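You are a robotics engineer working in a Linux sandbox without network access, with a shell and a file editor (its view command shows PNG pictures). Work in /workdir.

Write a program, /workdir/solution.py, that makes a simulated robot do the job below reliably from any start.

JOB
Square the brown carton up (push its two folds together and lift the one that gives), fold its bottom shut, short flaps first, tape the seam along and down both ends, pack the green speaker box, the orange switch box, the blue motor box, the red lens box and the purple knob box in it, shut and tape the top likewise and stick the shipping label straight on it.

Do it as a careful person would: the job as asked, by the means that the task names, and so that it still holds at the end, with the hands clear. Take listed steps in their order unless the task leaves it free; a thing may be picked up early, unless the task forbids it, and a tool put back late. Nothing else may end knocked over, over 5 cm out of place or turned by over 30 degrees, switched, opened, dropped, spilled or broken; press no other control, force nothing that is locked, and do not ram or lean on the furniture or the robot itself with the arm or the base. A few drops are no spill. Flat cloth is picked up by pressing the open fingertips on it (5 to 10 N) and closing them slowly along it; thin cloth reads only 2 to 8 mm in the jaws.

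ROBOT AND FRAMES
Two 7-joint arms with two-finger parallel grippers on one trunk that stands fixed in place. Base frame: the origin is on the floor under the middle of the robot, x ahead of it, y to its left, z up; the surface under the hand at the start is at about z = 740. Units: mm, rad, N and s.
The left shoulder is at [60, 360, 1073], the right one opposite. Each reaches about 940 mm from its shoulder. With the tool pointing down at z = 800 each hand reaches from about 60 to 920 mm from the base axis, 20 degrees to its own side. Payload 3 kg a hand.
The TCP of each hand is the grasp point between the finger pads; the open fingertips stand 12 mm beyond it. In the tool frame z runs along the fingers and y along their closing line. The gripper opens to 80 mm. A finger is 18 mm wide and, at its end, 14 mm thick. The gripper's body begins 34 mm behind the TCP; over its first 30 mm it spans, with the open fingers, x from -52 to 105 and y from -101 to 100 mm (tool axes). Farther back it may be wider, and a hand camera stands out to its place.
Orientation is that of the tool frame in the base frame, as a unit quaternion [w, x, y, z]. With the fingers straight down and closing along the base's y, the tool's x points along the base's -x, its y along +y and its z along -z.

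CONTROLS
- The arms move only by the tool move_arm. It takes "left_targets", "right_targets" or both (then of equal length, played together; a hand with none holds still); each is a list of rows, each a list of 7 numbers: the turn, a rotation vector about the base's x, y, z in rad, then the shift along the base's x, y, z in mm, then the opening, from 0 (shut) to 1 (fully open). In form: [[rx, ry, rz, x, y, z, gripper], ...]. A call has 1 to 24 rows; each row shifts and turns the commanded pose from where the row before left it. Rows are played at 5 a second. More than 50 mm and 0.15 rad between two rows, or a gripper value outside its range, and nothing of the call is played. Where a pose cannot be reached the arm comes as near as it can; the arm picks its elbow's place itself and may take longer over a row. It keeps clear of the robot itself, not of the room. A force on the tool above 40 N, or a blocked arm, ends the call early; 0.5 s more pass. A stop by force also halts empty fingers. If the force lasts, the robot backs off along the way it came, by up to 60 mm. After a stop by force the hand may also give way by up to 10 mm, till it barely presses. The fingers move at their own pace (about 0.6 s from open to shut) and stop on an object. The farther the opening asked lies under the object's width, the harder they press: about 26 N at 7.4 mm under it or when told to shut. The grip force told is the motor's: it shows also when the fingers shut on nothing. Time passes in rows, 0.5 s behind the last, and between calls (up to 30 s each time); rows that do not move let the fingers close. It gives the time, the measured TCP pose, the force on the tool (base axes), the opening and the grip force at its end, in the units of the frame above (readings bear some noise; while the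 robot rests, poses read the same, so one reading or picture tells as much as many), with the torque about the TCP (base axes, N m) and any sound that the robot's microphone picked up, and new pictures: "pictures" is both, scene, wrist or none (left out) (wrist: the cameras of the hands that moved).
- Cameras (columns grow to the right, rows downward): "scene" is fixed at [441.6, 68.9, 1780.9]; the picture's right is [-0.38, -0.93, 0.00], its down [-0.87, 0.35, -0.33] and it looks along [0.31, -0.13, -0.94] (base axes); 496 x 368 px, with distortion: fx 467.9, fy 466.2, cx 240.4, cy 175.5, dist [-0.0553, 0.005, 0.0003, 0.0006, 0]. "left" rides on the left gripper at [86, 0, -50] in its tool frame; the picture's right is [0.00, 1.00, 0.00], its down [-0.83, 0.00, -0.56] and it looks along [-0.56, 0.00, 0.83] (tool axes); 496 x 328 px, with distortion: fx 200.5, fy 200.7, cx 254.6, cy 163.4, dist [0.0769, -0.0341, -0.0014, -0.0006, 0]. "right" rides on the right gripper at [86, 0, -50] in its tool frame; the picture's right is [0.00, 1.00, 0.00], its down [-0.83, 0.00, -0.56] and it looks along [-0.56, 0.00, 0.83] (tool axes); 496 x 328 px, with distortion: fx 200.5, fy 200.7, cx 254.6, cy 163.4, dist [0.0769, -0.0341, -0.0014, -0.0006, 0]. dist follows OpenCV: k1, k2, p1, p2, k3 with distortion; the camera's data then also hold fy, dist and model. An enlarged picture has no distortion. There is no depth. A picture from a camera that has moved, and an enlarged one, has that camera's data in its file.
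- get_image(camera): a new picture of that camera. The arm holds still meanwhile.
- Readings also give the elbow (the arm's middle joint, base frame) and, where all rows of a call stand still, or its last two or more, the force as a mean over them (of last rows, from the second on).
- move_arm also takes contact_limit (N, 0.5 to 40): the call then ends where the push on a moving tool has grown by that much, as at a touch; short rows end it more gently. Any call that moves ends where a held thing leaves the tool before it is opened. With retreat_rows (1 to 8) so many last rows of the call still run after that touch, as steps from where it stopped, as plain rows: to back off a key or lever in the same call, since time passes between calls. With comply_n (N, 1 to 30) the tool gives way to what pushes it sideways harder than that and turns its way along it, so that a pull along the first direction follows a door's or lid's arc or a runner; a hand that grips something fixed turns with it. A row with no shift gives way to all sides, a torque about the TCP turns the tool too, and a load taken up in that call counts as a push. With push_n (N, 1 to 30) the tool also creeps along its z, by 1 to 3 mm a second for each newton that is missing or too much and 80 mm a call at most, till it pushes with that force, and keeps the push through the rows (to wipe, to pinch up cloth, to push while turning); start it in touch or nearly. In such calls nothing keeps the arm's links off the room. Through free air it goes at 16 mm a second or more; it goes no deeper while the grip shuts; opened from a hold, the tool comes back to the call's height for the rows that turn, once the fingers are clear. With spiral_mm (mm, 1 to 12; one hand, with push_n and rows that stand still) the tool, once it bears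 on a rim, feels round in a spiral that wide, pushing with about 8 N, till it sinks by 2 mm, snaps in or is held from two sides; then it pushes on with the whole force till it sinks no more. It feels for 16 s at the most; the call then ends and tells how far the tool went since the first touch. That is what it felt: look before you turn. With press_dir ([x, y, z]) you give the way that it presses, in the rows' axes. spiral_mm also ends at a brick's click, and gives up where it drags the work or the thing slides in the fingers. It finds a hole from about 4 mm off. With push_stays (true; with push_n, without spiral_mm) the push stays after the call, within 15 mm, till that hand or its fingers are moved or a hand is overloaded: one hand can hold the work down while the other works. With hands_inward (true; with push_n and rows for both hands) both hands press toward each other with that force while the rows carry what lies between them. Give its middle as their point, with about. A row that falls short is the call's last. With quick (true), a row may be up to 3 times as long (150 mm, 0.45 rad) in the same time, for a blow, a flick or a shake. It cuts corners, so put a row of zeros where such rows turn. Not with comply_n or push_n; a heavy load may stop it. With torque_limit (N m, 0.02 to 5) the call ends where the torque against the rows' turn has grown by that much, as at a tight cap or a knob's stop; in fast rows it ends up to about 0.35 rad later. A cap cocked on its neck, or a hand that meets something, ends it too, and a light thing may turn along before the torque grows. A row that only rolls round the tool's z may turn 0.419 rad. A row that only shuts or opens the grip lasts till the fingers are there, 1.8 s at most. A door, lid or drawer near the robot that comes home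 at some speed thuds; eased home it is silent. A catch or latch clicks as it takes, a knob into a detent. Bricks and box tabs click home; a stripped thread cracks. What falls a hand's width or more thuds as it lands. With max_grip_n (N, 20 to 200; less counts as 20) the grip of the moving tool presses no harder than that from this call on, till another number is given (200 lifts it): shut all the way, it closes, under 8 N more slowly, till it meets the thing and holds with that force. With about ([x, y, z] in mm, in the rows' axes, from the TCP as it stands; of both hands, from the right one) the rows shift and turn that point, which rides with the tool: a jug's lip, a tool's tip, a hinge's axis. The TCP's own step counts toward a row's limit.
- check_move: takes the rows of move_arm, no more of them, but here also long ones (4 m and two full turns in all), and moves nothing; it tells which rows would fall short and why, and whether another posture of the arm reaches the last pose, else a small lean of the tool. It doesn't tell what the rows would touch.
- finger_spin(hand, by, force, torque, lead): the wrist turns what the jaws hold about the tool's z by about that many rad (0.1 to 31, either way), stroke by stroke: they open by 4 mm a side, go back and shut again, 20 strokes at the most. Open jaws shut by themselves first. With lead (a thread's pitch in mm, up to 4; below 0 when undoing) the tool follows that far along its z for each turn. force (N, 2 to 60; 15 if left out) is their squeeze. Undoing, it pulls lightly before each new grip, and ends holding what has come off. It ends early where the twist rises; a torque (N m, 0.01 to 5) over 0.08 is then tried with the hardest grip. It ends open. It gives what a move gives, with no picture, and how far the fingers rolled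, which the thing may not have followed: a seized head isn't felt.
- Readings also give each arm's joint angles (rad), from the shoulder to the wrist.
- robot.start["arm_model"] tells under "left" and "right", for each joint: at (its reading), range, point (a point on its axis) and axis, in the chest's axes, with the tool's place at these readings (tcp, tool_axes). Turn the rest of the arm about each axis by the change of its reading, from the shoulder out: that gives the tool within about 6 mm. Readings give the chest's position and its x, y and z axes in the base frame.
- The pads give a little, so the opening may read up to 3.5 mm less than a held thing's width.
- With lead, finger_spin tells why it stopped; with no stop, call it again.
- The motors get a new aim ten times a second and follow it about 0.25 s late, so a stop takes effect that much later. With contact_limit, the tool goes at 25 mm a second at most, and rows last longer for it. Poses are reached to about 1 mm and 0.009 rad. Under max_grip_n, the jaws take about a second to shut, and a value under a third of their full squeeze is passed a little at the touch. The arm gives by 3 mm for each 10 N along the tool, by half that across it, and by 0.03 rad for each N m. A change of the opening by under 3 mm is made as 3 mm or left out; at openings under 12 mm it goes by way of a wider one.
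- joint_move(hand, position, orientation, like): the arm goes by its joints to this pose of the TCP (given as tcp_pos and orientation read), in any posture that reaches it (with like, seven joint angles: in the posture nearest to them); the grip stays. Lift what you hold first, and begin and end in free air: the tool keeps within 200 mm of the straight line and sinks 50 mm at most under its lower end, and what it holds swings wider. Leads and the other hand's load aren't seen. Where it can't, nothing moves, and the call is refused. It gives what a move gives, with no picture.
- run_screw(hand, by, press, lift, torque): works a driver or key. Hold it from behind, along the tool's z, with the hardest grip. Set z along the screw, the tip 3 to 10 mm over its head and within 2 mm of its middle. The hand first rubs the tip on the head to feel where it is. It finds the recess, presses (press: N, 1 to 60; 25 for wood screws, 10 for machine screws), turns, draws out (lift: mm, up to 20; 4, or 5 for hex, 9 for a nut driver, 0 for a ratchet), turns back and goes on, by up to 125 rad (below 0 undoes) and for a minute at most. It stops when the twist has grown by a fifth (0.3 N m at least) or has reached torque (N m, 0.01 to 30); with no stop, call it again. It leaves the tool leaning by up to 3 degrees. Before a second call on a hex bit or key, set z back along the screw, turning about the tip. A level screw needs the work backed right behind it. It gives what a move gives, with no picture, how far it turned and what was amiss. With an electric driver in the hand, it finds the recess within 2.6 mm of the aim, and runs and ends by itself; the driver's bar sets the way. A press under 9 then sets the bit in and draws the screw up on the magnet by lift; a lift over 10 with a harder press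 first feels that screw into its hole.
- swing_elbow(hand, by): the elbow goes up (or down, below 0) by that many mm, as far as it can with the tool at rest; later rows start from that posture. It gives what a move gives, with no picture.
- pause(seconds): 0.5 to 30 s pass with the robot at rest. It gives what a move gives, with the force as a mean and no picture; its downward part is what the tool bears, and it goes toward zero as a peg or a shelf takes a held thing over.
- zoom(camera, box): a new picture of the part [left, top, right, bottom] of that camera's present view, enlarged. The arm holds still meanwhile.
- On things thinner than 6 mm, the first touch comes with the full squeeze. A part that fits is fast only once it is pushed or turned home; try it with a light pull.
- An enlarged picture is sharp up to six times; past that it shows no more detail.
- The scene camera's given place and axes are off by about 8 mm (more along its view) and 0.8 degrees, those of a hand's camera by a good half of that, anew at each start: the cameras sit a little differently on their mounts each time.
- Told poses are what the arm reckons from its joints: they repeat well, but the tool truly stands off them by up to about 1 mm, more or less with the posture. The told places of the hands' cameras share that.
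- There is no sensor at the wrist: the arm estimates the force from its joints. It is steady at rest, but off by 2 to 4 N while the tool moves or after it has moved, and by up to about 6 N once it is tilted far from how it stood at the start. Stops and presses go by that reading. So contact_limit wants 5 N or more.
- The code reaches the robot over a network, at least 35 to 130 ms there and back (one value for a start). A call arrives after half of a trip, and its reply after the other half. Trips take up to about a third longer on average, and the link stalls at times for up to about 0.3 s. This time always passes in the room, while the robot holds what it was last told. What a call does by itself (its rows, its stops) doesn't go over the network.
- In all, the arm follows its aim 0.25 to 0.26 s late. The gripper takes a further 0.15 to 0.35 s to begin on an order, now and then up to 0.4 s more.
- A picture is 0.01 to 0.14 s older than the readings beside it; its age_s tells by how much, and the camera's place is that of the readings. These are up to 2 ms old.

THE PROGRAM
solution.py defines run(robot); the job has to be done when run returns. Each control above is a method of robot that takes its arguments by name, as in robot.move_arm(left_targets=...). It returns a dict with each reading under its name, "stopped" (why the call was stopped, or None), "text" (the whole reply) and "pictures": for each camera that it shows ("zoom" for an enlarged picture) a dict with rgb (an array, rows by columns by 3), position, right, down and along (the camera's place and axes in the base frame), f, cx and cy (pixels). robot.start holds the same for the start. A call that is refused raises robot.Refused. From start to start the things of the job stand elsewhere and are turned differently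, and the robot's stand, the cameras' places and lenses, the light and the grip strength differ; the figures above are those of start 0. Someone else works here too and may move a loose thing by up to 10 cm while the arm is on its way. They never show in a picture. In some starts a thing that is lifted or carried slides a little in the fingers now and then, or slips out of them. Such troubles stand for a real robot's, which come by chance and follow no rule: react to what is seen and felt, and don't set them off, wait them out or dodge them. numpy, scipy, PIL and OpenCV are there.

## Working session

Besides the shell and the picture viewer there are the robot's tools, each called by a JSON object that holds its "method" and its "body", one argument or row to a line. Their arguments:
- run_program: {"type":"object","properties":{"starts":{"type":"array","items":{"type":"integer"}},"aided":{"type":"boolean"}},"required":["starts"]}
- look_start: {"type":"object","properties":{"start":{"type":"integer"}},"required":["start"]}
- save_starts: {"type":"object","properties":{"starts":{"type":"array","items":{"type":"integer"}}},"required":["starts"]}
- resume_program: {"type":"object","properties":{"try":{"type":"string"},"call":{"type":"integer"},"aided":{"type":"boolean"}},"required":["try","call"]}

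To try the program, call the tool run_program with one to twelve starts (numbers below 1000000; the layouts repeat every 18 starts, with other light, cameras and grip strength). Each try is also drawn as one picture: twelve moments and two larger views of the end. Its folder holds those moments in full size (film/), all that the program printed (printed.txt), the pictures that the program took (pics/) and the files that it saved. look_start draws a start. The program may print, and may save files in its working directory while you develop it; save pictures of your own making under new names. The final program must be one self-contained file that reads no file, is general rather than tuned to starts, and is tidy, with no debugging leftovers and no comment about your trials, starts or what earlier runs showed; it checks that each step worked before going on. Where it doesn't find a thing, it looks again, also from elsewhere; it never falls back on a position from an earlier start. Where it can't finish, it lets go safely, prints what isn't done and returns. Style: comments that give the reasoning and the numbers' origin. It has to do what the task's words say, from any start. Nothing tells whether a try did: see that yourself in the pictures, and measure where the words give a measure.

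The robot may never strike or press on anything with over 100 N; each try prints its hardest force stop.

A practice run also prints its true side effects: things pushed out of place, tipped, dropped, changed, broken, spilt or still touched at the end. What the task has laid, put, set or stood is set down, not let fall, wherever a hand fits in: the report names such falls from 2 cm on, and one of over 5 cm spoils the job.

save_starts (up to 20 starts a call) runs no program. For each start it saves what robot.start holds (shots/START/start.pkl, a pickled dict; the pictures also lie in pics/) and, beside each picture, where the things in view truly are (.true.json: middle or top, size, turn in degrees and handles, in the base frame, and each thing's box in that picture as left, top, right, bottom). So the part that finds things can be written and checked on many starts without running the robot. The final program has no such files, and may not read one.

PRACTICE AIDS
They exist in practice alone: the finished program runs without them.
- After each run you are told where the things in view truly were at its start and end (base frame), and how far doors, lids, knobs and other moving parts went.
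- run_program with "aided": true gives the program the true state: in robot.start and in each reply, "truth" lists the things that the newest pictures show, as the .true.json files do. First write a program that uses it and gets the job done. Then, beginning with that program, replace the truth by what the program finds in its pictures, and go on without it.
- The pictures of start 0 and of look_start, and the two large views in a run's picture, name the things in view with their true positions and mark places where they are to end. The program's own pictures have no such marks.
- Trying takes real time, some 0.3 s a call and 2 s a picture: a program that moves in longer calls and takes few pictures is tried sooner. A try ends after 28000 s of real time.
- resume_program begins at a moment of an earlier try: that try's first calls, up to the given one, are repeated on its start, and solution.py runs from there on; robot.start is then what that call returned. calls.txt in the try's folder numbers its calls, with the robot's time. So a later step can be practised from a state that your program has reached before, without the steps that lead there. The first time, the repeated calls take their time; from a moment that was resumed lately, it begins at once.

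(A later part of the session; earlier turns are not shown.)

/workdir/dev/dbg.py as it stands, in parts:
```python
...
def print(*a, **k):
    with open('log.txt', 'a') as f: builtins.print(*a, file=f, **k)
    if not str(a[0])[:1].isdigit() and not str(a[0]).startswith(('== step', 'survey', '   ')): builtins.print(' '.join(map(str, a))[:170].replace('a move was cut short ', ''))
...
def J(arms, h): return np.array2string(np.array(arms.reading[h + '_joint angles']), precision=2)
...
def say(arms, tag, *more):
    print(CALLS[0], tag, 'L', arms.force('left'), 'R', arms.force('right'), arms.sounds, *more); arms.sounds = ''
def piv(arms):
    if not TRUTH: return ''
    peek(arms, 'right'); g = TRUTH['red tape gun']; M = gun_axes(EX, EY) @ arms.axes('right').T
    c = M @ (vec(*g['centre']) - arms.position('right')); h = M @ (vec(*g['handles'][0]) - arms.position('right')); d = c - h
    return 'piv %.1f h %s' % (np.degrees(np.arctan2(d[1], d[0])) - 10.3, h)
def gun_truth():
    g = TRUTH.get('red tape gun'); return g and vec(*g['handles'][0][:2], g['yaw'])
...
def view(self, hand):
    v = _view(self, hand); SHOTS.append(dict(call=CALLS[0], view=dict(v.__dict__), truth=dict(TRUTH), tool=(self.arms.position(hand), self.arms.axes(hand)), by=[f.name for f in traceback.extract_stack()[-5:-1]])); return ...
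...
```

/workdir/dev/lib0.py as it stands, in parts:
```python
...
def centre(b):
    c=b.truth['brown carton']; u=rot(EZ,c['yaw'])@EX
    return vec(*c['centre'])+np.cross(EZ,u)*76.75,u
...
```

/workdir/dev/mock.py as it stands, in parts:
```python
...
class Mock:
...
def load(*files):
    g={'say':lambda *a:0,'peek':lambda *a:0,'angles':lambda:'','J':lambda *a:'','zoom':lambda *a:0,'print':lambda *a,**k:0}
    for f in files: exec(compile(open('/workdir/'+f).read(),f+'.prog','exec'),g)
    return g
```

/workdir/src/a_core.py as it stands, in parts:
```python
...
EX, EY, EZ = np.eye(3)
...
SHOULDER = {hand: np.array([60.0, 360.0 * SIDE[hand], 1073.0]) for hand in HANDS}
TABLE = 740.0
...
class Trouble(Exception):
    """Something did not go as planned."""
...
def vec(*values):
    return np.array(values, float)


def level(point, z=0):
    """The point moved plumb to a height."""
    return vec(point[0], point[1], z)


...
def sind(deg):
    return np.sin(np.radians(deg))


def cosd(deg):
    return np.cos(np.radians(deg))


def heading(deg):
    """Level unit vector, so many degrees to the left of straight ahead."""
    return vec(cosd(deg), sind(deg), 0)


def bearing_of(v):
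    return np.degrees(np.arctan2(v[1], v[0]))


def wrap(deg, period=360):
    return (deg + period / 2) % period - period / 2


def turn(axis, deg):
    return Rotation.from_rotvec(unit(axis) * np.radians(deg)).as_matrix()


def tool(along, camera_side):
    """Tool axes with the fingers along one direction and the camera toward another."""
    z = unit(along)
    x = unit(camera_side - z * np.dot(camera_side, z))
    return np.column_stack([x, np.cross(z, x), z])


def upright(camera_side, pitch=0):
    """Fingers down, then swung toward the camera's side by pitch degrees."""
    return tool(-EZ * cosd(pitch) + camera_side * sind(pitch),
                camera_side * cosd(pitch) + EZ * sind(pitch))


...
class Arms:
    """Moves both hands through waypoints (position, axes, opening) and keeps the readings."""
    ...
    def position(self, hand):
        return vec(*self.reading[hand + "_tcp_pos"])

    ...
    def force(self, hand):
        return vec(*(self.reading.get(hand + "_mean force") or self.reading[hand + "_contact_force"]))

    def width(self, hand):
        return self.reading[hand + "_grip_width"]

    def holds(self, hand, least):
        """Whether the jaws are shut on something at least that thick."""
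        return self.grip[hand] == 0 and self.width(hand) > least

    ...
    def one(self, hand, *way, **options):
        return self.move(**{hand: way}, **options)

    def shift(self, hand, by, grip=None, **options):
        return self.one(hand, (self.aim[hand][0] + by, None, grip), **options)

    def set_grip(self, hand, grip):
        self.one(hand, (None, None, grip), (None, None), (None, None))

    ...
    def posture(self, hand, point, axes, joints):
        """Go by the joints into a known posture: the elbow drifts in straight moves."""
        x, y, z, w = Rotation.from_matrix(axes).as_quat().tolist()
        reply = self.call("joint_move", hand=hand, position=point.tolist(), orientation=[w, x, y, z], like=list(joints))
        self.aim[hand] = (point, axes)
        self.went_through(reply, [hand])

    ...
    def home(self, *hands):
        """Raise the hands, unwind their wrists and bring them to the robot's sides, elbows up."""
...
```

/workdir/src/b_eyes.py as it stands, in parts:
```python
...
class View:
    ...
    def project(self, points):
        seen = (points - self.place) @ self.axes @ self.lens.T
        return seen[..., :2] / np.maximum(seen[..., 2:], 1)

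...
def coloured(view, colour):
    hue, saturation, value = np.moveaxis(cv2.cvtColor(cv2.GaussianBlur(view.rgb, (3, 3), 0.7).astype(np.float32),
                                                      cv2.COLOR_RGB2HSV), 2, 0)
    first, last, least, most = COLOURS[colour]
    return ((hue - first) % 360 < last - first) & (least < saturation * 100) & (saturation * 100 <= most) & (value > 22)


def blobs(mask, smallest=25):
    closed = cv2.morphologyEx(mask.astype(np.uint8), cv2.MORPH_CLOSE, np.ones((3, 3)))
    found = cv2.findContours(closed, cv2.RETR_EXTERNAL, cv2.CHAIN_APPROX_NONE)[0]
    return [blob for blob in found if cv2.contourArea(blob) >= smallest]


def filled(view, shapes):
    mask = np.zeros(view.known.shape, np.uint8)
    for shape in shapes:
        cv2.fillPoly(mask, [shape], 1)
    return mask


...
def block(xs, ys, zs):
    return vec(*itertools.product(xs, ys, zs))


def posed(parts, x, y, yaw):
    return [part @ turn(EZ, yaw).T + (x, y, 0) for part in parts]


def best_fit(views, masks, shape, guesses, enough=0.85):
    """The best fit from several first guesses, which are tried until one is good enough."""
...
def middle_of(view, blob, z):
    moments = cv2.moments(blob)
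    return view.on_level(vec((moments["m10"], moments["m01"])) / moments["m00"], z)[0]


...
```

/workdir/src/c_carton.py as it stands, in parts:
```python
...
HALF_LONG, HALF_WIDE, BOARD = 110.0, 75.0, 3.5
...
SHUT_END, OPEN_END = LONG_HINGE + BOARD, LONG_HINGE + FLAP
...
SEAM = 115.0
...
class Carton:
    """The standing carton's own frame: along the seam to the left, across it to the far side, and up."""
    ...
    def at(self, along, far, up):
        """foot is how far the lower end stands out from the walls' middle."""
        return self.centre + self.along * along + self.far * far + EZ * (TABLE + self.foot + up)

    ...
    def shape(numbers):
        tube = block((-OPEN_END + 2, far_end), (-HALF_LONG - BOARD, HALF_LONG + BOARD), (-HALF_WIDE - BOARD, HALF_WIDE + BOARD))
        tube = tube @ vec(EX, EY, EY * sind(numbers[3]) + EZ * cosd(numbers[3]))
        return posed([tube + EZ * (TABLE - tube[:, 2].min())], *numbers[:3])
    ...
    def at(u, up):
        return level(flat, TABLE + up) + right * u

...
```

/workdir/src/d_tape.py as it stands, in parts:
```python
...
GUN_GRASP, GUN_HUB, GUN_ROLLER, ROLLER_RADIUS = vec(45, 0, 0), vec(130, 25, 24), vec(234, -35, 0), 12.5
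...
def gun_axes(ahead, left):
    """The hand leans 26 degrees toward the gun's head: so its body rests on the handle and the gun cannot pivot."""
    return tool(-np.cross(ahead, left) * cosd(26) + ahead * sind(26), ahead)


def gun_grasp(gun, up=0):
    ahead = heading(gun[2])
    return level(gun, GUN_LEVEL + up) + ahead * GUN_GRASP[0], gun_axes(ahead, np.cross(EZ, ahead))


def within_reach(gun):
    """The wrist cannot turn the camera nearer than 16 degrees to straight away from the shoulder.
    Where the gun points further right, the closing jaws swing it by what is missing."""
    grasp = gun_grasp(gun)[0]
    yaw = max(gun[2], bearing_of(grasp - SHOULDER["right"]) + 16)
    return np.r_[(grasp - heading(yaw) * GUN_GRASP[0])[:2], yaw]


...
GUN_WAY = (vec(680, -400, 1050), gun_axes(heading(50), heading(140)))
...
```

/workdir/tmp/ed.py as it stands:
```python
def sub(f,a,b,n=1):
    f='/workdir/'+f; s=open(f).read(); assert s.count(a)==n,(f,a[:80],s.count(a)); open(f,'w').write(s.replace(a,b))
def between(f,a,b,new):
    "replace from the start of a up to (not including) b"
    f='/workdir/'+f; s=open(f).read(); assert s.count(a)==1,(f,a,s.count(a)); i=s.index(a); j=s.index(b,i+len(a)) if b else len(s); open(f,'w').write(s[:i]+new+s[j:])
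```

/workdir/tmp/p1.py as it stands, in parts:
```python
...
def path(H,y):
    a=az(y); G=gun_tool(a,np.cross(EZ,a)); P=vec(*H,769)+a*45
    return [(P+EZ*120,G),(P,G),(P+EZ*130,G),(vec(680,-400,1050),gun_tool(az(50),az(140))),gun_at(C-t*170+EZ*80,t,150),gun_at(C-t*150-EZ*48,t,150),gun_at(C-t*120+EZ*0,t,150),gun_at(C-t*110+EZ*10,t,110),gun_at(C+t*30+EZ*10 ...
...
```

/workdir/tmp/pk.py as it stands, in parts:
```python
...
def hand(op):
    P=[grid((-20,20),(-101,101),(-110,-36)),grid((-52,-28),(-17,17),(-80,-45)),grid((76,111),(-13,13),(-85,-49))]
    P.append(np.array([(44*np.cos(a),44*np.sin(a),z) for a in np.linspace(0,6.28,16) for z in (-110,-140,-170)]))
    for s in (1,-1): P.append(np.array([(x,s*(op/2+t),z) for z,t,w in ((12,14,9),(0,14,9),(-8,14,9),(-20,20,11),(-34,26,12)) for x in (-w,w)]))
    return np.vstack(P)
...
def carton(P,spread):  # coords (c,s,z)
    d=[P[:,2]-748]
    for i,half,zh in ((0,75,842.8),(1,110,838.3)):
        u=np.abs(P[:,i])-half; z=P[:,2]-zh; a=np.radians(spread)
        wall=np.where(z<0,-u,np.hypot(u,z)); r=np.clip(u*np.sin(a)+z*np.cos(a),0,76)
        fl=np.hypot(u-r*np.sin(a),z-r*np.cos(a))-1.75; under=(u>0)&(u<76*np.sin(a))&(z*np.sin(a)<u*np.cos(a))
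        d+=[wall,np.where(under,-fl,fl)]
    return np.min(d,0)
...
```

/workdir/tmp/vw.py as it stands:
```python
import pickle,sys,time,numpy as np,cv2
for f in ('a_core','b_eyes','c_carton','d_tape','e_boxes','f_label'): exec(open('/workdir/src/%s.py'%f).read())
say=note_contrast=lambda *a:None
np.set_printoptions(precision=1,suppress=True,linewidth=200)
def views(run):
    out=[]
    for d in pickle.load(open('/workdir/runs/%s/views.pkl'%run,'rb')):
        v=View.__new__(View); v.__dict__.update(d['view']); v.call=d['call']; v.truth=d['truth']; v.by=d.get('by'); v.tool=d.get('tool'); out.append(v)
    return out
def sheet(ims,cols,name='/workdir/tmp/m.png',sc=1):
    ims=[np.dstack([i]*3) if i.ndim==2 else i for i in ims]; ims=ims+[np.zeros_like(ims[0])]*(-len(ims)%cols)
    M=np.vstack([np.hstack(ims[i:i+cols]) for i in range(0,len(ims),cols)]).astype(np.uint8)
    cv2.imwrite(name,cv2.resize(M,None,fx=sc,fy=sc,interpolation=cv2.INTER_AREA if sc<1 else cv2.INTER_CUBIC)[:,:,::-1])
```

```bash
cd /workdir; grep -h "^survey" runs/063_start*/log.txt runs/061*/log.txt | sed 's/flat.*//' ; grep -c . runs/063_start1/log.txt; grep -E "press|lifted|gun" runs/063_start13/log.txt | head -40 | cut -c1-200
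```

```text
survey label [ 943.7 -451.6    1.7] [943.0, -450.0, 815.0] gun [ 651.8 -668.3   11.7] None 
survey label [ 867.1 -294.2    0.2] [870.0, -295.0, 815.0] gun [ 582.3 -489.4   10.5] [ 585. -489.   10.] 
survey label [ 908.4 -424.5   -4.9] [907.0, -422.0, 815.0] gun [ 656.6 -615.6   -0.6] None 
survey label [ 944.  -395.1   -0.7] [947.0, -395.0, 815.0] gun [ 691.4 -577.2   -2.8] None 
survey label [ 930.6 -467.8  -25.3] [930.0, -463.0, 815.0] gun [ 606.1 -698.2   18. ] None 
survey label [ 908.2 -352.9   10. ] [908.0, -352.0, 815.0] gun [ 599.2 -585.9   16.9] [ 599. -586.   16.] 
survey label [ 932.7 -307.5    2.8] [931.0, -307.0, 815.0] gun [ 641.8 -499.8    3.1] [ 639. -501.    2.] 
survey label [ 895.2 -353.4    3.7] [897.0, -354.0, 815.0] gun [ 650.1 -553.7   -6.5] None 
survey label [ 894.6 -306.6    2.4] [894.0, -304.0, 815.0] gun [ 687.3 -489.4   -6.1] [ 687. -487.   -6.] 
survey label [ 948.6 -366.3  -15.5] [947.0, -366.0, 815.0] gun [ 633.9 -538.3   10.4] [ 634. -538.   10.] 
survey label [ 942.8 -451.4    1.7] [943.0, -450.0, 815.0] gun [ 651.2 -668.4   11.6] None 
survey label [ 943.5 -394.9   -0.8] [947.0, -395.0, 815.0] gun [ 690.8 -577.6   -2.9] None 
survey label [ 931.3 -469.8  -25.7] [930.0, -463.0, 815.0] gun [ 606.7 -699.5   17.7] None 
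survey label [ 887.  -345.4    2.2] [887.0, -343.0, 815.0] gun [ 620.9 -508.4   -1.9] [ 620. -506.   -2.] 
survey label [ 894.8 -305.     3. ] [894.0, -304.0, 815.0] gun [ 686.7 -489.1   -6.2] [ 687. -487.   -6.] 
survey label [ 948.6 -365.2  -15.4] [947.0, -366.0, 815.0] gun [ 634.9 -537.2   10.2] [ 634. -538.   10.] 
426
survey label [ 944.  -395.1   -0.7] [947.0, -395.0, 815.0] gun [ 691.4 -577.2   -2.8] None flat [ 739.2 -132.1 -100.5] {'green': array([759.3,  55.1, -67. ]), 'orange': array([641.9, 131.7,  75.7]), '
126 pressed L [-7.   3.3  9.8] R [-5.3 -0.5 16.3] 
229 gun L [-1.9 -0.3  7.2] R [4.3 1.  2. ]  [ 692.7 -577.8   -2.7] 1.0 [ 692. -580.   -3.]
232 gun gripped L [-1.4 -1.8  6.4] R [ 2.2 -0.7  2.7]  21.8
261 search L [-0.9 -0.6 -0.2] R [-0.2 -1.1  0.5]  tape gun (array([ 692.2, -578.9,   -1.6]), 1.0)
277 gun L [-0.5 -1.5  6.5] R [4.  0.4 0.9]  [ 693.5 -576.4   -1.4] 0.975 [ 693. -578.   -2.]
280 gun gripped L [-0.9 -1.4  6.7] R [ 2.3 -0.   1.1]  21.8
293 press 48 -5.5 L [-2.7  0.6  6.2] R [ 6.7 -3.4 -1.8] heard: rip 0.40110425881297157
299 press 30 -7.0 L [-2.8  1.5  6.2] R [ 4.6 -4.1 -2.9] heard: rip -0.25407533458027637
304 press 10 -7.0 L [-2.8  1.3  5.8] R [ 5.6 -3.4 -3. ] heard: rip 0.533346576489458
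312 press -104 -4.0 L [-0.6 -0.7  4.7] R [4.9 0.2 5.2] heard: rip -2.8
320 lifted L [-1.3  0.2  4.9] R [ 5.9  0.6 -3.8] heard: snap piv -0.2 h [-45.2   0.3   0.7]
387 gun L [-0.9 -0.2  5.3] R [ 1.6 -0.1  0.6]  [ 691.7 -578.5   -1.4] 0.9916666666666667 [ 691. -580.   -2.]
390 gun gripped L [-0.1 -0.5  4.8] R [ 2.6 -1.   1. ]  22.1
419 search L [-0.2 -0.2 -0.8] R [-0.4 -0.7  0.6]  tape gun (array([ 692.2, -579. ,   -1.3]), 1.0)
435 gun L [-1.7 -0.6  4. ] R [ 1.5 -0.3  0.8]  [ 694.  -576.6   -1.2] 0.9833333333333333 [ 693. -578.   -2.]
438 gun gripped L [-1.6 -0.2  4.1] R [ 3.4 -1.6  1.2]  21.8
451 press 48 -5.5 L [-4.   0.3  4.7] R [ 4.3 -2.2 -3.4] heard: rip 1.4132454754833985
457 press 30 -7.0 L [-4.4  1.6  5.2] R [ 5.5 -3.3 -2.9] heard: rip 1.066418074056318
463 press 10 -8.5 L [-4.2  1.4  4.8] R [ 4.8 -3.5 -5.3] heard: rip 1.3043669015143273
471 press -104 -4.0 L [ 0.4 -2.   4. ] R [5.  0.1 3.3] heard: rip -2.8
479 lifted L [-0.6 -1.   3.9] R [ 3.4  2.  -3.7] heard: snap piv 0.2 h [-44.5  -0.   -0.1]
725 gun L [-1.9 -0.1  6.5] R [2.2 0.8 0.8]  [ 691.3 -577.7   -1.7] 0.9916666666666667 [ 691. -580.   -2.]
728 gun gripped L [-1.8 -0.2  6.5] R [ 2.3 -1.   1.5]  21.8
740 press 48 -4.0 L [-1.2 -0.5  6.3] R [ 5.2 -1.8 -3.3] heard: rip 0.2312649596195074
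746 press 30 -5.5 L [-0.8 -0.6  6. ] R [ 5.8 -3.3 -4.2] heard: rip -0.6956485484291844
750 press 10 -4.0 L [-1.3 -0.5  6.4] R [ 4.6 -2.2 -3.9] heard: rip -0.319725119152997
757 press -104 -2.5 L [-0.5 -1.4  2.7] R [4.3 0.8 3.2] heard: rip -3.6
765 lifted L [-1.  -1.   2.6] R [ 3.4  0.9 -4.7] heard: snap piv -0.2 h [-44.5   0.1   0.1]
839 gun L [-1.2 -1.   3.6] R [3.2 0.5 0.2]  [ 694.5 -576.2   -1.3] 0.9666666666666667 [ 694. -578.   -2.]
842 gun gripped L [-1.2 -0.1  3.6] R [ 2.3 -0.9  2.3]  21.8
853 press 48 -2.5 L [-1.3 -0.5  3.7] R [ 5.8 -1.7 -3.3] heard: rip 0.6204424560025723
858 press 30 -2.5 L [-1.9  0.   4.3] R [ 6.  -2.6 -2.1] heard: rip -0.6287678463989178
863 press 10 -2.5 L [-1.3 -0.2  3.6] R [ 5.1 -3.8 -2.8] heard: rip 1.2403466505454668
870 press -104 -2.5 L [-1.5 -0.6  3.8] R [ 3.2  0.2 -0.7] heard: rip -3.6
878 lifted L [-2.1 -0.3  4.1] R [ 4.   1.6 -2.9] heard: snap piv 0.3 h [-46.    0.   -1.4]
920 label lifted L [-0.9 -1.3 -1.1] R [5.5 0.8 2.1]  0.2 [ 883. -395.  973.  -90.   48.]
935 label pressed L [-3.7  0.7  5.5] R [-3.7  1.4  2.3]  [622.  -9. 860.  24.   1.]
937 label pressed L [-2.3 -0.3  4.4] R [-2.8  2.3  2.2]  [622.  -9. 860.  24.   1.]
946 label pressed L [-0.4 -1.  19.3] R [-2.7 -0.5  0.8]  [629. -22. 846.  24.   1.]
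```

```bash
cd /workdir; cat > tmp/gl.py <<'E'
import sys; sys.path.insert(0,'/workdir/dev'); sys.path.insert(0,'/workdir/tmp')
from mock import *
import pickle
LAY={0:((652,-668,12),(943,-450,2)),1:((585,-489,10),(870,-295,0)),2:((599,-586,16),(908,-352,10)),3:((620,-506,-2),(887,-343,2)),4:((639,-501,2),(931,-307,3)),
5:((650,-554,-6),(897,-354,4)),6:((639,-514,8),(870,-295,0)),7:((687,-487,-6),(894,-304,3)),8:((593,-553,10),(907,-381,-1)),9:((634,-538,10),(947,-366,-15)),10:((657,-616,-1),(907,-422,-4)),
11:((588,-514,11),(904,-318,-14)),12:((585,-439,10),(870,-245,0)),13:((691,-577,-3),(947,-395,0)),17:((606,-698,18),(930,-463,-25))}
a=np.radians(np.arange(0,360,20))
GP=np.vstack([[(x,y,z) for x in np.linspace(-58,69,6) for y in(-8.5,8.5) for z in(-16,16)],[(130+55*np.cos(t),25+55*np.sin(t),z) for t in a for z in(-24,24)],
  [(234+12.5*np.cos(t),-35+12.5*np.sin(t),z) for t in a[::2] for z in(-26,26)],[(x,y,-29) for x in np.linspace(70,240,8) for y in (-40,0)],[(243,-8,z) for z in(-26,26)]])
HP=np.array([(x,y,z) for x in(-20,20) for y in np.linspace(-101,101,9) for z in(-36,-110)]+[(x,y,z) for x in(-52,111) for y in(-15,15) for z in(-45,-85)]+[(x,y,12) for x in (-9,9) for y in(-25,25)],float)
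def rz(d): return Rot.from_euler('z',d,degrees=True).as_matrix()
def dist(P,c,yaw,half):
    d=np.abs((P-c)@rz(yaw))-half
    return (np.linalg.norm(np.maximum(d,0),axis=1)+np.minimum(d.max(axis=1),0)).min()
def obstacles(label,carton=None):
    l=np.array([*label[:2],815.]); u=rz(label[2])[:,0]
    O={'feeder':(l+u*26-(0,0,38),label[2],(59,60,38)),'label':(l,label[2],(57,38,1))}
    if carton is not None: O['carton']=(np.array([*carton.centre[:2],740+(carton.foot+54)/2]),carton.seam,(113.5,78.5,(carton.foot+54)/2))
    return O
class GM(Mock):
    hold=None; O={}
    def measure(s,st,hands):
        Mock.measure(s,st,hands)
        if 'right' in hands:
            p,R=s.cmd['right']; P=p+HP@R.T
            for nm,P in [('hand',P)]+([('gun',p+(GP-s.hold[0])@s.hold[1]@R.T)] if s.hold is not None else []):
                for k,o in list(s.O.items())+[('table',None)]:
                    d=dist(P,*o) if o else P[:,2].min()-740
                    s.cl[nm+'-'+k]=min(s.cl.get(nm+'-'+k,999),d)
    cl={}
def worst(m):
    o=dict(mar=(9,0),sig=9,ey=0,err=0,low=9999)
    for w,st,q in m.log:
        v=st.get('right')
        if v: o['mar']=min(o['mar'],(round(v['mar'],2),v['j'])); o['sig']=min(o['sig'],v['sig']); o['ey']=max(o['ey'],-v['ey']); o['err']=max(o['err'],-v['err']); o['low']=min(o['low'],v['low'])
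    s='mar %.2f(q%d) sig %.3f ey %d err %d low %d '%(*o['mar'],o['sig'],o['ey'],o['err'],o['low'])+' '.join('%s %d'%kv for kv in m.cl.items() if kv[1]<40); m.cl={}; m.log=[]
    return s
E
cat > tmp/g4.py <<'E'
from gl import *
g=load(*['src/%s.py'%f for f in ('a_core','b_eyes','c_carton','d_tape')]); globals().update(g)
HOLD=gun_axes(EX,EY)
def gp(point,yaw,roll=0,dip=0): return vec(*point), turn(EZ,yaw)@turn(EY,dip)@turn(EX,-roll)@HOLD
import itertools
def trial(s,like,first,verbose=False,foot=SHUT_END):
    gun,label=LAY[s]; gun=within_reach(vec(*gun)); c=Carton(vec(np.clip(label[0]-235,630,660),-5),115,foot)
    m=GM(); m.O=obstacles(label,c); m.cl={}; A=Arms(m); out=[]
    A.posture('right',*first,like); m.log=[]; m.cl={}
    A.one('right',gun_grasp(gun,200),gun_grasp(gun)); out.append('to: '+worst(m)); q0=m.q['right'].copy()
    m.hold=(GUN_GRASP,HOLD); p=gun_grasp(gun)[0]
    way=[gun_grasp(gun,40),gp((600,p[1],809),max(gun[2],15)),gp((660,-420,809),60),gp((680,-360,809),100),gp((690,-350,850),108,45,10),gp((700,-340,900),115,90,30)]
    def roller(point,lean):
        ahead = -EZ * sind(lean) - c.along * cosd(lean); left = EZ * cosd(lean) - c.along * sind(lean); reach = GUN_ROLLER - GUN_GRASP
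        return point - ahead * reach[0] - left * reach[1], gun_axes(ahead, left)
    wall=lambda depth,gap: roller(c.at(-(HALF_LONG + BOARD + ROLLER_RADIUS + gap), 0, SHUT_END - depth + gap * 0.4), 143)
    seam=lambda along,gap: roller(c.at(along, 0, SHUT_END + ROLLER_RADIUS + gap), 110)
    A.one('right',way[0]); m.cl={}
    A.one('right',*way[1:],wall(48,20),step=30,swing=.1); out.append('carry: '+worst(m))
    if verbose: print(m.q['right'].round(2), m.t)
    A.one('right',wall(48,0),wall(-15,10),seam(-104,7),seam(16,0),seam(16,100)); out.append('tape: '+worst(m))
    A.one('right',seam(-150,110),wall(-40,50),*way[::-1],step=30,swing=.1); out.append('back: '+worst(m))
    A.one('right',gun_grasp(gun)); m.hold=None; A.one('right',gun_grasp(gun,200)); out.append('up: '+worst(m))
    return out,q0
if __name__=='__main__':
  for s in (7,12,13,17,0):
    out,q=trial(s,(1.3,0.8,-1.45,2.0,1.1,1.3,1.1),GUN_WAY,True); print(s,q.round(2),*out,sep='\n   ')
E
python tmp/g4.py
```

```text
(no output)
```

```bash
cd /workdir; sed -i "s/globals().update(g)/globals().update({k:v for k,v in g.items() if k not in('print','__builtins__')})/" tmp/g4.py; python tmp/g4.py
```

```text
[ 0.77  1.05 -1.    1.84  2.47  1.41 -1.2 ] 15.999999999999979
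7
   [ 0.73  1.26 -1.05  1.78  1.85  0.82  1.84]
   to: mar 0.05(q7) sig 0.158 ey 203 err 0 low 849 hand-table 14
   carry: mar 0.21(q7) sig 0.175 ey 215 err 0 low 885 gun-label 20 gun-carton 12 gun-table 21
   tape: mar 0.37(q5) sig 0.162 ey 197 err 0 low 877 gun-label 27 gun-carton -5 gun-table 20
   back: mar 0.22(q7) sig 0.156 ey 234 err 0 low 885 gun-label 33 gun-carton 12 gun-table 21
   up: mar 0.05(q7) sig 0.177 ey 213 err 0 low 849 hand-table 14 gun-table 0
[ 0.85  1.05 -1.06  1.94  2.5   1.47 -1.21] 14.799999999999983
12
   [ 1.02  1.14 -1.08  2.17  2.01  0.84  1.61]
   to: mar 0.20(q7) sig 0.158 ey 188 err 0 low 849 hand-table 14
   carry: mar 0.36(q5) sig 0.176 ey 201 err 0 low 885 gun-feeder 28 gun-label 21 gun-carton 17 gun-table 21
   tape: mar 0.34(q5) sig 0.177 ey 180 err 0 low 877 gun-label 29 gun-carton -5 gun-table 20
   back: mar 0.46(q7) sig 0.163 ey 223 err 0 low 885 gun-feeder 28 gun-label 21 gun-carton 17 gun-table 21
   up: mar 0.19(q7) sig 0.156 ey 166 err 0 low 849 hand-table 14 gun-table 0
[ 0.75  1.02 -0.97  1.83  2.44  1.39 -1.22] 16.199999999999978
13
   [ 0.56  1.3  -1.05  1.68  1.82  0.83  1.9 ]
   to: mar 0.01(q7) sig 0.157 ey 253 err 0 low 849 hand-table 14
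   carry: mar 0.15(q7) sig 0.174 ey 247 err 0 low 885 gun-carton 12 gun-table 21
   tape: mar 0.40(q5) sig 0.153 ey 205 err 0 low 877 gun-carton -5 gun-table 20
   back: mar 0.16(q7) sig 0.149 ey 255 err 0 low 885 gun-carton 12 gun-table 21
   up: mar 0.01(q7) sig 0.170 ey 261 err 0 low 849 hand-table 14 gun-table 0
[ 0.67  0.94 -0.87  1.82  2.37  1.33 -1.28] 15.999999999999979
17
   [ 0.31  1.18 -1.02  1.77  1.76  1.05  1.3 ]
   to: mar 0.55(q2) sig 0.154 ey 332 err 0 low 849 hand-table 14
   carry: mar 0.49(q5) sig 0.172 ey 325 err 0 low 885 gun-carton 12 gun-table 21
   tape: mar 0.45(q5) sig 0.127 ey 228 err 0 low 877 gun-carton -5 gun-table 20
   back: mar 0.63(q5) sig 0.128 ey 332 err 0 low 885 gun-carton 12 gun-table 21
   up: mar 0.58(q7) sig 0.168 ey 339 err 0 low 849 hand-table 14 gun-table 0
[ 0.69  0.96 -0.9   1.83  2.39  1.35 -1.26] 16.199999999999978
0
   [ 0.36  1.24 -1.02  1.68  1.78  0.98  1.51]
   to: mar 0.39(q7) sig 0.156 ey 316 err 0 low 849 hand-table 14
   carry: mar 0.47(q5) sig 0.173 ey 309 err 0 low 885 gun-carton 12 gun-table 21
   tape: mar 0.45(q5) sig 0.132 ey 222 err 0 low 877 gun-carton -5 gun-table 20
   back: mar 0.55(q7) sig 0.131 ey 316 err 0 low 885 gun-carton 12 gun-table 21
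   up: mar 0.39(q7) sig 0.167 ey 323 err 0 low 849 hand-table 14 gun-table 0
```

```bash
cd /workdir; cat > tmp/g5.py <<'E'
from vw import *
def true_pose(g):
    h=vec(*g['handles'][0]); d=vec(*g['centre'])-h
    best=None
    for r in (0,90,-90,180):
        def f(v):
            R=Rotation.from_rotvec(v).as_matrix()
            return np.r_[R@vec(95,17.2,0)-d, (np.degrees(np.arccos(np.clip(R[2,2],-1,1)))-g['tilt'])*1.0, wrap(bearing_of(R[:,0])-g['yaw'])*1.5]
        o=least_squares(f,Rotation.from_matrix(turn(EZ,g['yaw'])@turn(EX,r+1)).as_rotvec())
        if best is None or o.cost<best.cost: best=o
    return h,Rotation.from_rotvec(best.x).as_matrix(),best.cost
def disc(c,r,zs): return vec(*[c+heading(a)*r+EZ*z for a in range(0,360,20) for z in zs])
PARTS=[block((-58,69),(-8.5,8.5),(-16,16)),disc(vec(130,25,0),55,(-24,24)),disc(vec(130,25,0),34,(24,)),disc(vec(234,-35,0),12.5,(-26,26))]
def overlay(v,parts,sc=3,box=None):
    im=cv2.resize(v.rgb,None,fx=sc,fy=sc,interpolation=cv2.INTER_CUBIC); P=(v.project(np.vstack(parts))+.5)*sc
    for p in parts: cv2.polylines(im,[cv2.convexHull(((v.project(p)+.5)*sc).astype(np.int32))],True,(0,255,0),1)
    c=np.clip(P.mean(0),(350,230),(im.shape[1]-350,im.shape[0]-230)).astype(int)
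    return im[c[1]-230:c[1]+230,c[0]-350:c[0]+350]
if __name__=='__main__':
    ims=[]
    for s,calls in ((9,(578,580)),(10,(546,)),(17,(446,)),(13,(229,261))):
        for v in views('063_start%d'%s):
            if v.call in calls:
                h,R,c=true_pose(v.truth['red tape gun']); print(s,v.call,h,np.round(R,2).tolist(),c)
                ims.append(overlay(v,[h+p@R.T for p in PARTS]))
    sheet(ims,2)
E
cd tmp; python g5.py
```

```text
9 578 [ 819. -408.  772.] [[-0.15, -0.06, -0.99], [0.92, 0.35, -0.16], [0.35, -0.94, 0.0]] 0.3524986515034338
9 580 [ 819. -408.  772.] [[-0.15, -0.06, -0.99], [0.92, 0.35, -0.16], [0.35, -0.94, 0.0]] 0.3524986515034338
10 546 [ 851. -407.  765.] [[-0.15, 0.84, -0.52], [0.95, 0.27, 0.15], [0.27, -0.47, -0.84]] 0.5223685678022936
17 446 [ 844. -406.  765.] [[-0.02, 0.73, -0.68], [0.94, 0.24, 0.24], [0.34, -0.63, -0.69]] 1.1871305998371815
13 229 [ 692. -580.  769.] [[1.0, 0.05, 0.0], [-0.05, 1.0, -0.0], [-0.0, 0.0, 1.0]] 1.5872118746103077
13 261 [ 693. -578.  769.] [[1.0, 0.03, 0.0], [-0.03, 1.0, -0.0], [-0.0, 0.0, 1.0]] 1.163686138964049
```

View /workdir/tmp/m.png

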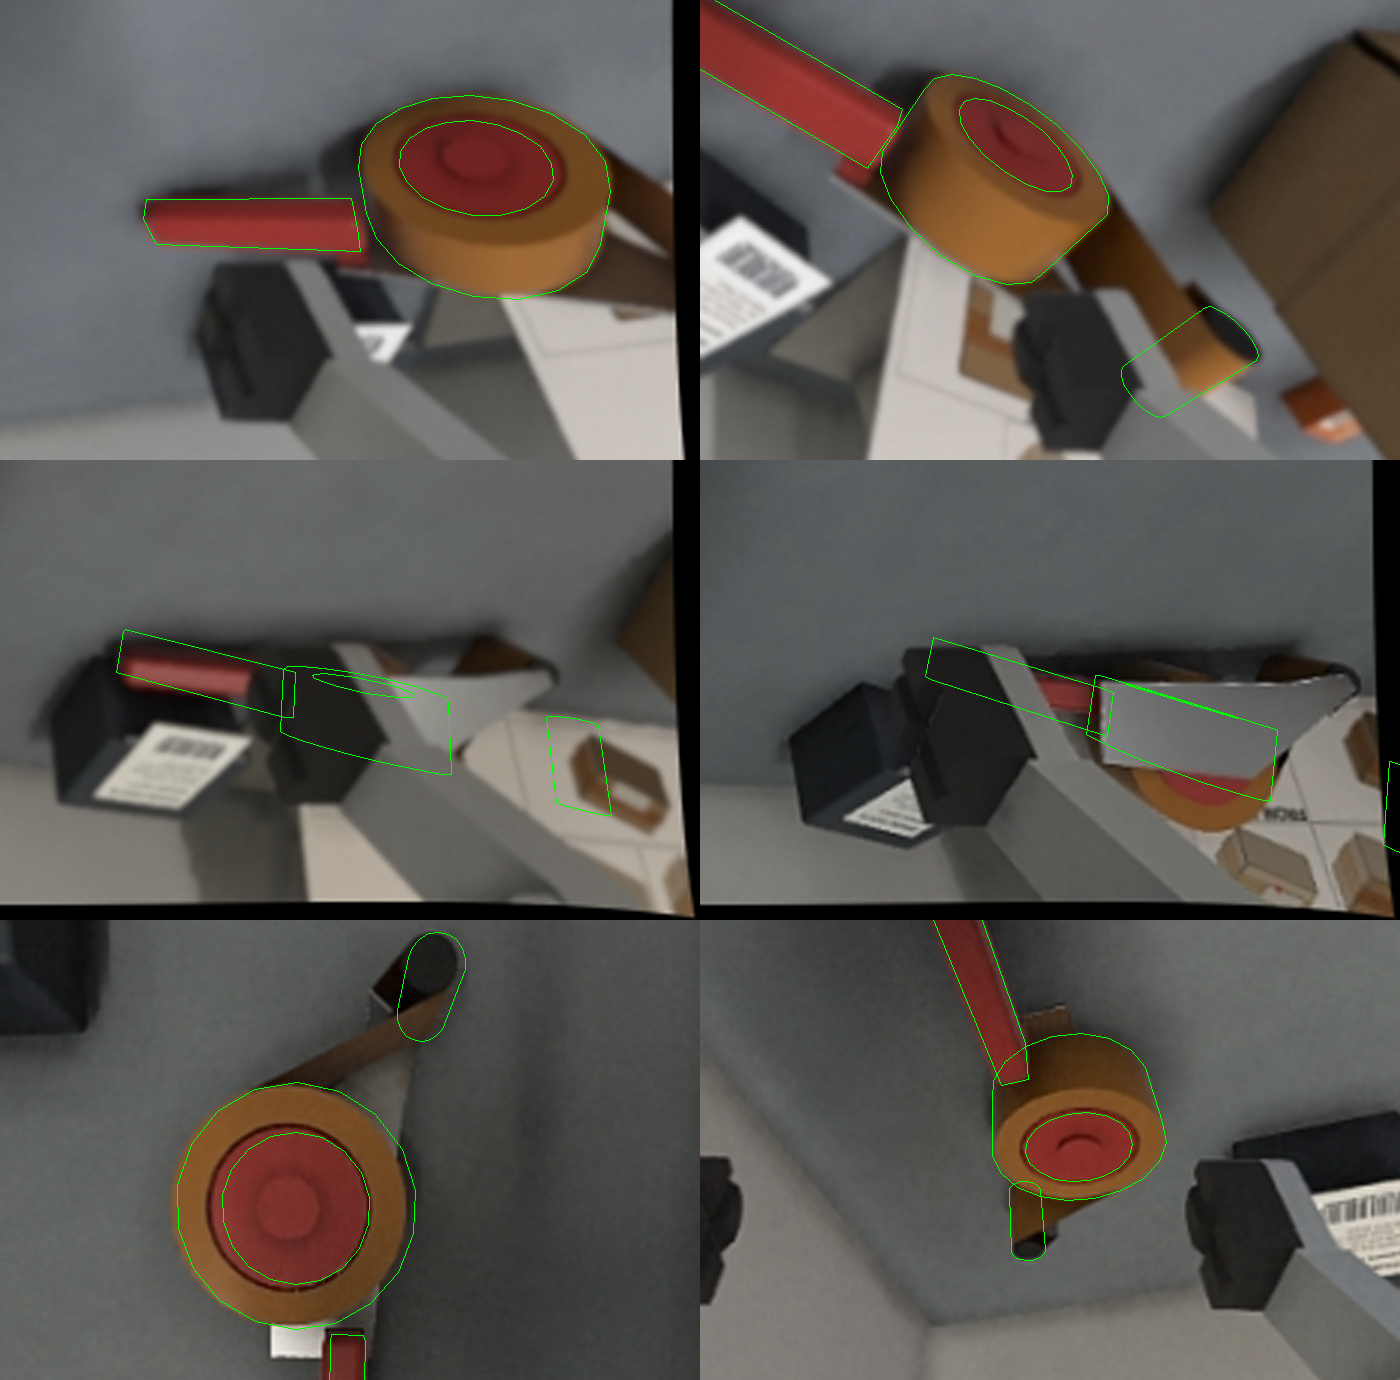

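```bash
cd /workdir; cp -r src tmp/src_ctx7; cat > tmp/e1.py <<'E'
from ed import *
between('src/d_tape.py','# The gun lies on its side.','def bare_spots','''# The gun lies on its side plate. In its own frame x runs from the handle's middle to the head,
# y toward the roll's side and z away from the plate.
GUN_GRASP, GUN_BUTT, GUN_ROLL, GUN_ROLLER = vec(45, 0, 0), vec(-42, 0, 0), vec(130, 25, 0), vec(234, -35, 0)
ROLL_RADIUS, ROLLER_RADIUS = 55.0, 12.5
GUN_LEVEL = TABLE + 29
# The hand leans 26 degrees toward the gun's head: so its body rests on the handle and the gun cannot pivot.
GUN_HOLD = upright(EX, 26)


def disc(centre, radius, heights):
    return vec(*[centre + heading(angle) * radius + EZ * z for angle in range(0, 360, 20) for z in heights])


HANDLE, HUB, ROLL = block((-58, 69), (-8.5, 8.5), (-16, 16)), disc(GUN_ROLL, 34, (24,)), disc(GUN_ROLL, ROLL_RADIUS, (-24, 24))


def gun_frame(yaw, dip=0, roll=0):
    """The gun's axes: turned to a bearing, its head dipped, and rolled so that its roll goes down."""
    return turn(EZ, yaw) @ turn(EY, dip) @ turn(EX, -roll)


def gun_shape(numbers):
    """The red parts of the lying gun: its handle, and the hub of its roll."""
    return posed([HANDLE + EZ * GUN_LEVEL, HUB + EZ * GUN_LEVEL], *numbers)


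def find_gun(view):
    red = blobs(coloured(view, "red"), 60)
    middles = [middle_of(view, blob, GUN_LEVEL + 15) for blob in red]
    guesses = [(*handle[:2], bearing_of(hub - handle) - bearing_of(GUN_ROLL))
               for handle, hub in itertools.permutations(middles, 2) if 90 < np.linalg.norm(hub - handle) < 170]
    return best_fit([view], [filled(view, red)], gun_shape, guesses)


def carrying(point, *angles):
    return point, gun_frame(*angles) @ GUN_HOLD


def gun_grasp(gun, up=0, twist=0):
    return carrying(level(gun, GUN_LEVEL + up) + heading(gun[2]) * GUN_GRASP[0], gun[2] + twist)


def within_reach(gun):
    """The wrist cannot turn the camera nearer than 16 degrees to straight away from the shoulder.
    Where the gun points further right, the closing jaws swing it by what is missing."""
    grasp = gun_grasp(gun)[0]
    yaw = max(gun[2], bearing_of(grasp - SHOULDER["right"]) + 16)
    return np.r_[(grasp - heading(yaw) * GUN_GRASP[0])[:2], yaw]


def take_gun(arms, eyes, gun):
    """Look at the gun once more from above it and grasp it. Gives its place as it lies in the jaws."""
    # Only with the elbow turned in does the wrist's range span both the gun's place and the seam.
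    arms.home("right")
    arms.one("right", carrying(vec(680, -400, 1050), 100))
    arms.posture("right", *carrying(vec(680, -400, 1050), 60), (1.3, 0.8, -1.45, 2.0, 1.1, 1.3, 0.95))
    arms.one("right", gun_grasp(within_reach(gun), 220, 12) + (1.0,))
    gun, share = find_gun(eyes.view("right")); say(arms, 'gun', gun, share, gun_truth(), J(arms, 'right'))
    if share < 0.6:
        raise Trouble("the tape gun is not where it was")
    gun = within_reach(gun)
    arms.one("right", gun_grasp(gun, 120, 8) + (0.6,), gun_grasp(gun, 35))
    if not arms.one("right", gun_grasp(gun), step=5, contact_limit=20, may_stop=True) \\
            and arms.position("right")[2] > GUN_LEVEL + 4:
        raise Trouble("the fingers came down on the tape gun")
    arms.set_grip("right", 0); say(arms, 'gun gripped', arms.width('right'), J(arms, 'right'))
    if not 17 < arms.width("right") < 28:
        raise Trouble("the fingers missed the tape gun's handle")
    arms.shift("right", EZ * 35, step=10)
    return gun


def carry_gun(arms, *way):
    arms.one("right", *way, step=30, swing=0.1)


def low_way(gun, carton):
    """The heavy gun travels low: back from beside the label's feeder, then round to the carton's right end."""
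    lifted = gun_grasp(gun, 35)
    x, y, z = level(carton.centre, lifted[0][2])
    stops = (vec(x - 35, lifted[0][1], z), max(gun[2], 15)), (vec(x + 20, y - 425, z), 60), (vec(x + 40, y - 375, z), 100)
    return [lifted] + [carrying(*stop) for stop in stops[(gun[2] > 40) + (gun[2] > 70):]]


def roll_way(carton):
    """There, over free table, it is rolled on edge; it rises just enough for the roll and the hand."""
    return [carrying(carton.centre + (50, -360, 850), 108, 10, 45), carrying(carton.centre + (60, -345, 900), SEAM, 30, 90)]


def lay_gun_down(arms, gun, carton):
    carry_gun(arms, *low_way(gun, carton)[::-1])
    arms.one("right", gun_grasp(gun, 1), step=5, contact_limit=15, may_stop=True)
    arms.set_grip("right", 0.6)
    arms.one("right", gun_grasp(gun, 60), gun_grasp(gun, 220, 15))


def lay_strip(arms, eyes, gun, carton):
    """Bring the gun to the carton, tape the right end and the seam to beyond its middle, and come away."""
    def roller(point, dip):
        frame = gun_frame(carton.seam, dip, 90)
        return point - frame @ (GUN_ROLLER - GUN_GRASP), frame @ GUN_HOLD

    def wall(depth, gap):
        return roller(carton.at(-(HALF_LONG + BOARD + ROLLER_RADIUS + gap), 0, SHUT_END - depth + gap * 0.4), 37)

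    def seam(along, gap):
        return roller(carton.at(along, 0, SHUT_END + ROLLER_RADIUS + gap), 70)

    def check_grip():
        # The hand's camera sees the hub from 60 mm away: a slide of 3 mm changes a tenth of it.
        now = coloured(eyes.view("right"), "red"); say(arms, 'in hand %.2f' % (np.sum(now & grasped) / np.sum(now | grasped)), piv(arms))
        if np.sum(now & grasped) < 0.8 * np.sum(now | grasped):
            raise Trouble("the tape gun has slid in the fingers")

    def press(pose, where, first, normal):
        # Edge in until the tape is heard to come off the roll, or the card pushes back firmly.
        arms.one("right", pose(where, first + 4), step=8)
        free = arms.force("right") @ normal
        for gap in np.arange(first, -17, -1.5):
            arms.sounds = ""
            arms.one("right", pose(where, gap), step=3)
            if "rip" in arms.sounds or arms.force("right") @ normal - free > 10:
                break
        say(arms, 'press %d %.1f' % (where, gap), free)
        return gap

    grasped = coloured(eyes.view("right"), "red")
    carry_gun(arms, *low_way(gun, carton), *roll_way(carton))
    way_back = roll_way(carton)[::-1]
    try:
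        check_grip()
        carry_gun(arms, wall(48, 20))
        gap = 2
        for depth in (48, 30, 10):
            gap = press(wall, depth, gap + 3, -carton.along)
            arms.one("right", wall(depth, gap + 10), step=5)
        check_grip()
        arms.one("right", wall(-15, gap + 10), step=10)
        way_back = [seam(-150, 100), wall(-40, 50)] + way_back
        arms.one("right", seam(-104, 7), step=10, swing=0.06)
        gap = press(seam, -104, 2, EZ)
        for along in range(-84, 17, 20):
            arms.one("right", seam(along, gap - 2), step=7); say(arms, along)
        arms.one("right", seam(along, 100), step=20); say(arms, 'lifted', piv(arms))
    finally:
        if arms.holds("right", 15):
            arms.shift("right", EZ * 15)
            carry_gun(arms, *way_back)


# ---------------------------------------------------------------- a tape gun that has fallen

def over_gun(arms, point, camera):
    """Bring the open right hand, fingers down, over a point, with the camera toward a bearing from 90 to 380."""
    arms.home("right")
    arms.one("right", *[(vec(670, -300, 1060) + (level(point, 1000) - (670, -300, 1060)) * part,
                         upright(heading(180 + (camera - 180) * part)), 1.0) for part in (0.5, 1)])


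def close_on_gun(arms, point, axes, grip, least, most):
    arms.one("right", (point - axes[:, 2] * 70, axes, grip), (point - axes[:, 2] * 40, axes))
    arms.one("right", (point, axes), step=5, contact_limit=12)
    arms.set_grip("right", 0); say(arms, 'fallen gun gripped', arms.width('right'))
    if not least < arms.width("right") < most:
        raise Trouble("the fingers missed the fallen tape gun")


def topple_gun(arms, fallen, place):
    """Take the gun that stands on edge by the top of its roll, carry it to a free place,
    lean it far over toward its plate and let it sink onto that."""
    frame = gun_frame(*fallen[3:])
    camera = 120 + (fallen[3] - 120) % 180
    axes = tool(frame[:, 2] * frame[2, 2] - EZ, np.cross(EZ, frame[:, 2]) * np.sign(np.cross(EZ, frame[:, 2]) @ heading(camera)))
    centre = fallen[:3] + frame @ GUN_ROLL
    grasp = centre - axes[:, 2] * 35 - frame[:, 2] * 2
    over_gun(arms, grasp, camera)
    close_on_gun(arms, grasp, axes, 1.0, 42, 62)
    twist, side = np.clip(wrap(40 - fallen[3]), 95 - camera, 380 - camera), np.sign(wrap(fallen[5]))

    def pose(part, roll, up):
        # The roll's middle is 57 mm over the edge that the gun leans on, or 74 if its roll is uppermost.
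        new = gun_frame(fallen[3] + twist * part, 0, roll * side) @ frame.T
        middle = level(centre + (place - centre) * part, TABLE + 65 - 9 * side + up)
        return middle + new @ (grasp - centre), new @ axes

    arms.shift("right", EZ * 25, step=10)
    carry_gun(arms, *[pose(part, 90, 30) for part in (0.25, 0.5, 0.75, 1)], pose(1, 42, 20))
    arms.one("right", pose(1, 42, 1), step=5, contact_limit=10, may_stop=True)
    arms.set_grip("right", 1.0)
    arms.shift("right", arms.aim["right"][1][:, 2] * -70, step=8)


def drag_gun(arms, fallen, place):
    """Press the shut fingertips on the middle of the lying gun and slide it to a free place."""
    frame = gun_frame(*fallen[3:])
    top = fallen[:3] + frame @ (vec(130, 15, 29) * (1, 1, np.sign(frame[2, 2])))
    over_gun(arms, top, 180)
    arms.one("right", (top + EZ * 40, None, 0.1))
    arms.one("right", (top, None), step=5, contact_limit=7, may_stop=True)
    arms.shift("right", level(place - top), step=12, push_n=9)
    arms.aim["right"] = arms.position("right"), arms.aim["right"][1]


def turn_gun(arms, fallen, place):
    """Lift the lying gun by its butt, so that it swings down between the fingers, and lay it down
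    on its plate, pointing to the left."""
    frame = gun_frame(*fallen[3:])
    butt, length = fallen[:3] + frame @ GUN_BUTT, 288
    camera = 120 + (fallen[3] - 120) % 180
    last_camera = (camera - fallen[3] + 90 + 180 * (frame[2, 2] < 0)) % 360
    over_gun(arms, butt, camera)
    close_on_gun(arms, butt, upright(heading(camera)), 0.6, 14, 30)

    def pose(head, ahead, bearing, angle, lean=0, up=0):
        # The hand goes on an arc about the head, which stays on the table.
        point = level(head, TABLE + 29 * sind(angle) + length * cosd(angle) + up) - ahead * length * sind(angle)
        return point, turn(np.cross(ahead, EZ), lean) @ upright(heading(bearing))

    ahead, end = heading(fallen[3]), place + EY * 110
    carry_gun(arms, *[pose(butt + ahead * length, ahead, camera, angle) for angle in range(80, 29, -10)],
              pose(butt + ahead * length, ahead, camera, 30, up=70))
    first = arms.aim["right"][0]
    last = pose(end, EY, last_camera, 15, up=40)[0]
    carry_gun(arms, *[(first + (last - first) * part, upright(heading(camera + (last_camera - camera) * part)))
                      for part in (0.25, 0.5, 0.75, 1)]); say(arms, 'hangs', hang(arms))
    # Leaning the hand tips the gun past plumb, against the friction of the pads.
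    carry_gun(arms, pose(end, EY, last_camera, 15, 50, 40)); say(arms, 'leans', hang(arms))
    carry_gun(arms, *[pose(end, EY, last_camera, angle, np.interp(angle, (45, 80), (50, 0))) for angle in range(15, 91, 5)])
    arms.set_grip("right", 0.6)


''')
E
cd tmp; python e1.py; cd ..; grep -n "gun_axes\|GUN_WAY\|GUN_HUB\|lift_gun" src/*.py dev/dbg.py
```

```text
src/g_job.py:258:                lift_gun(arms, self.gun)
dev/dbg.py:54:    peek(arms, 'right'); g = TRUTH['red tape gun']; M = gun_axes(EX, EY) @ arms.axes('right').T
```

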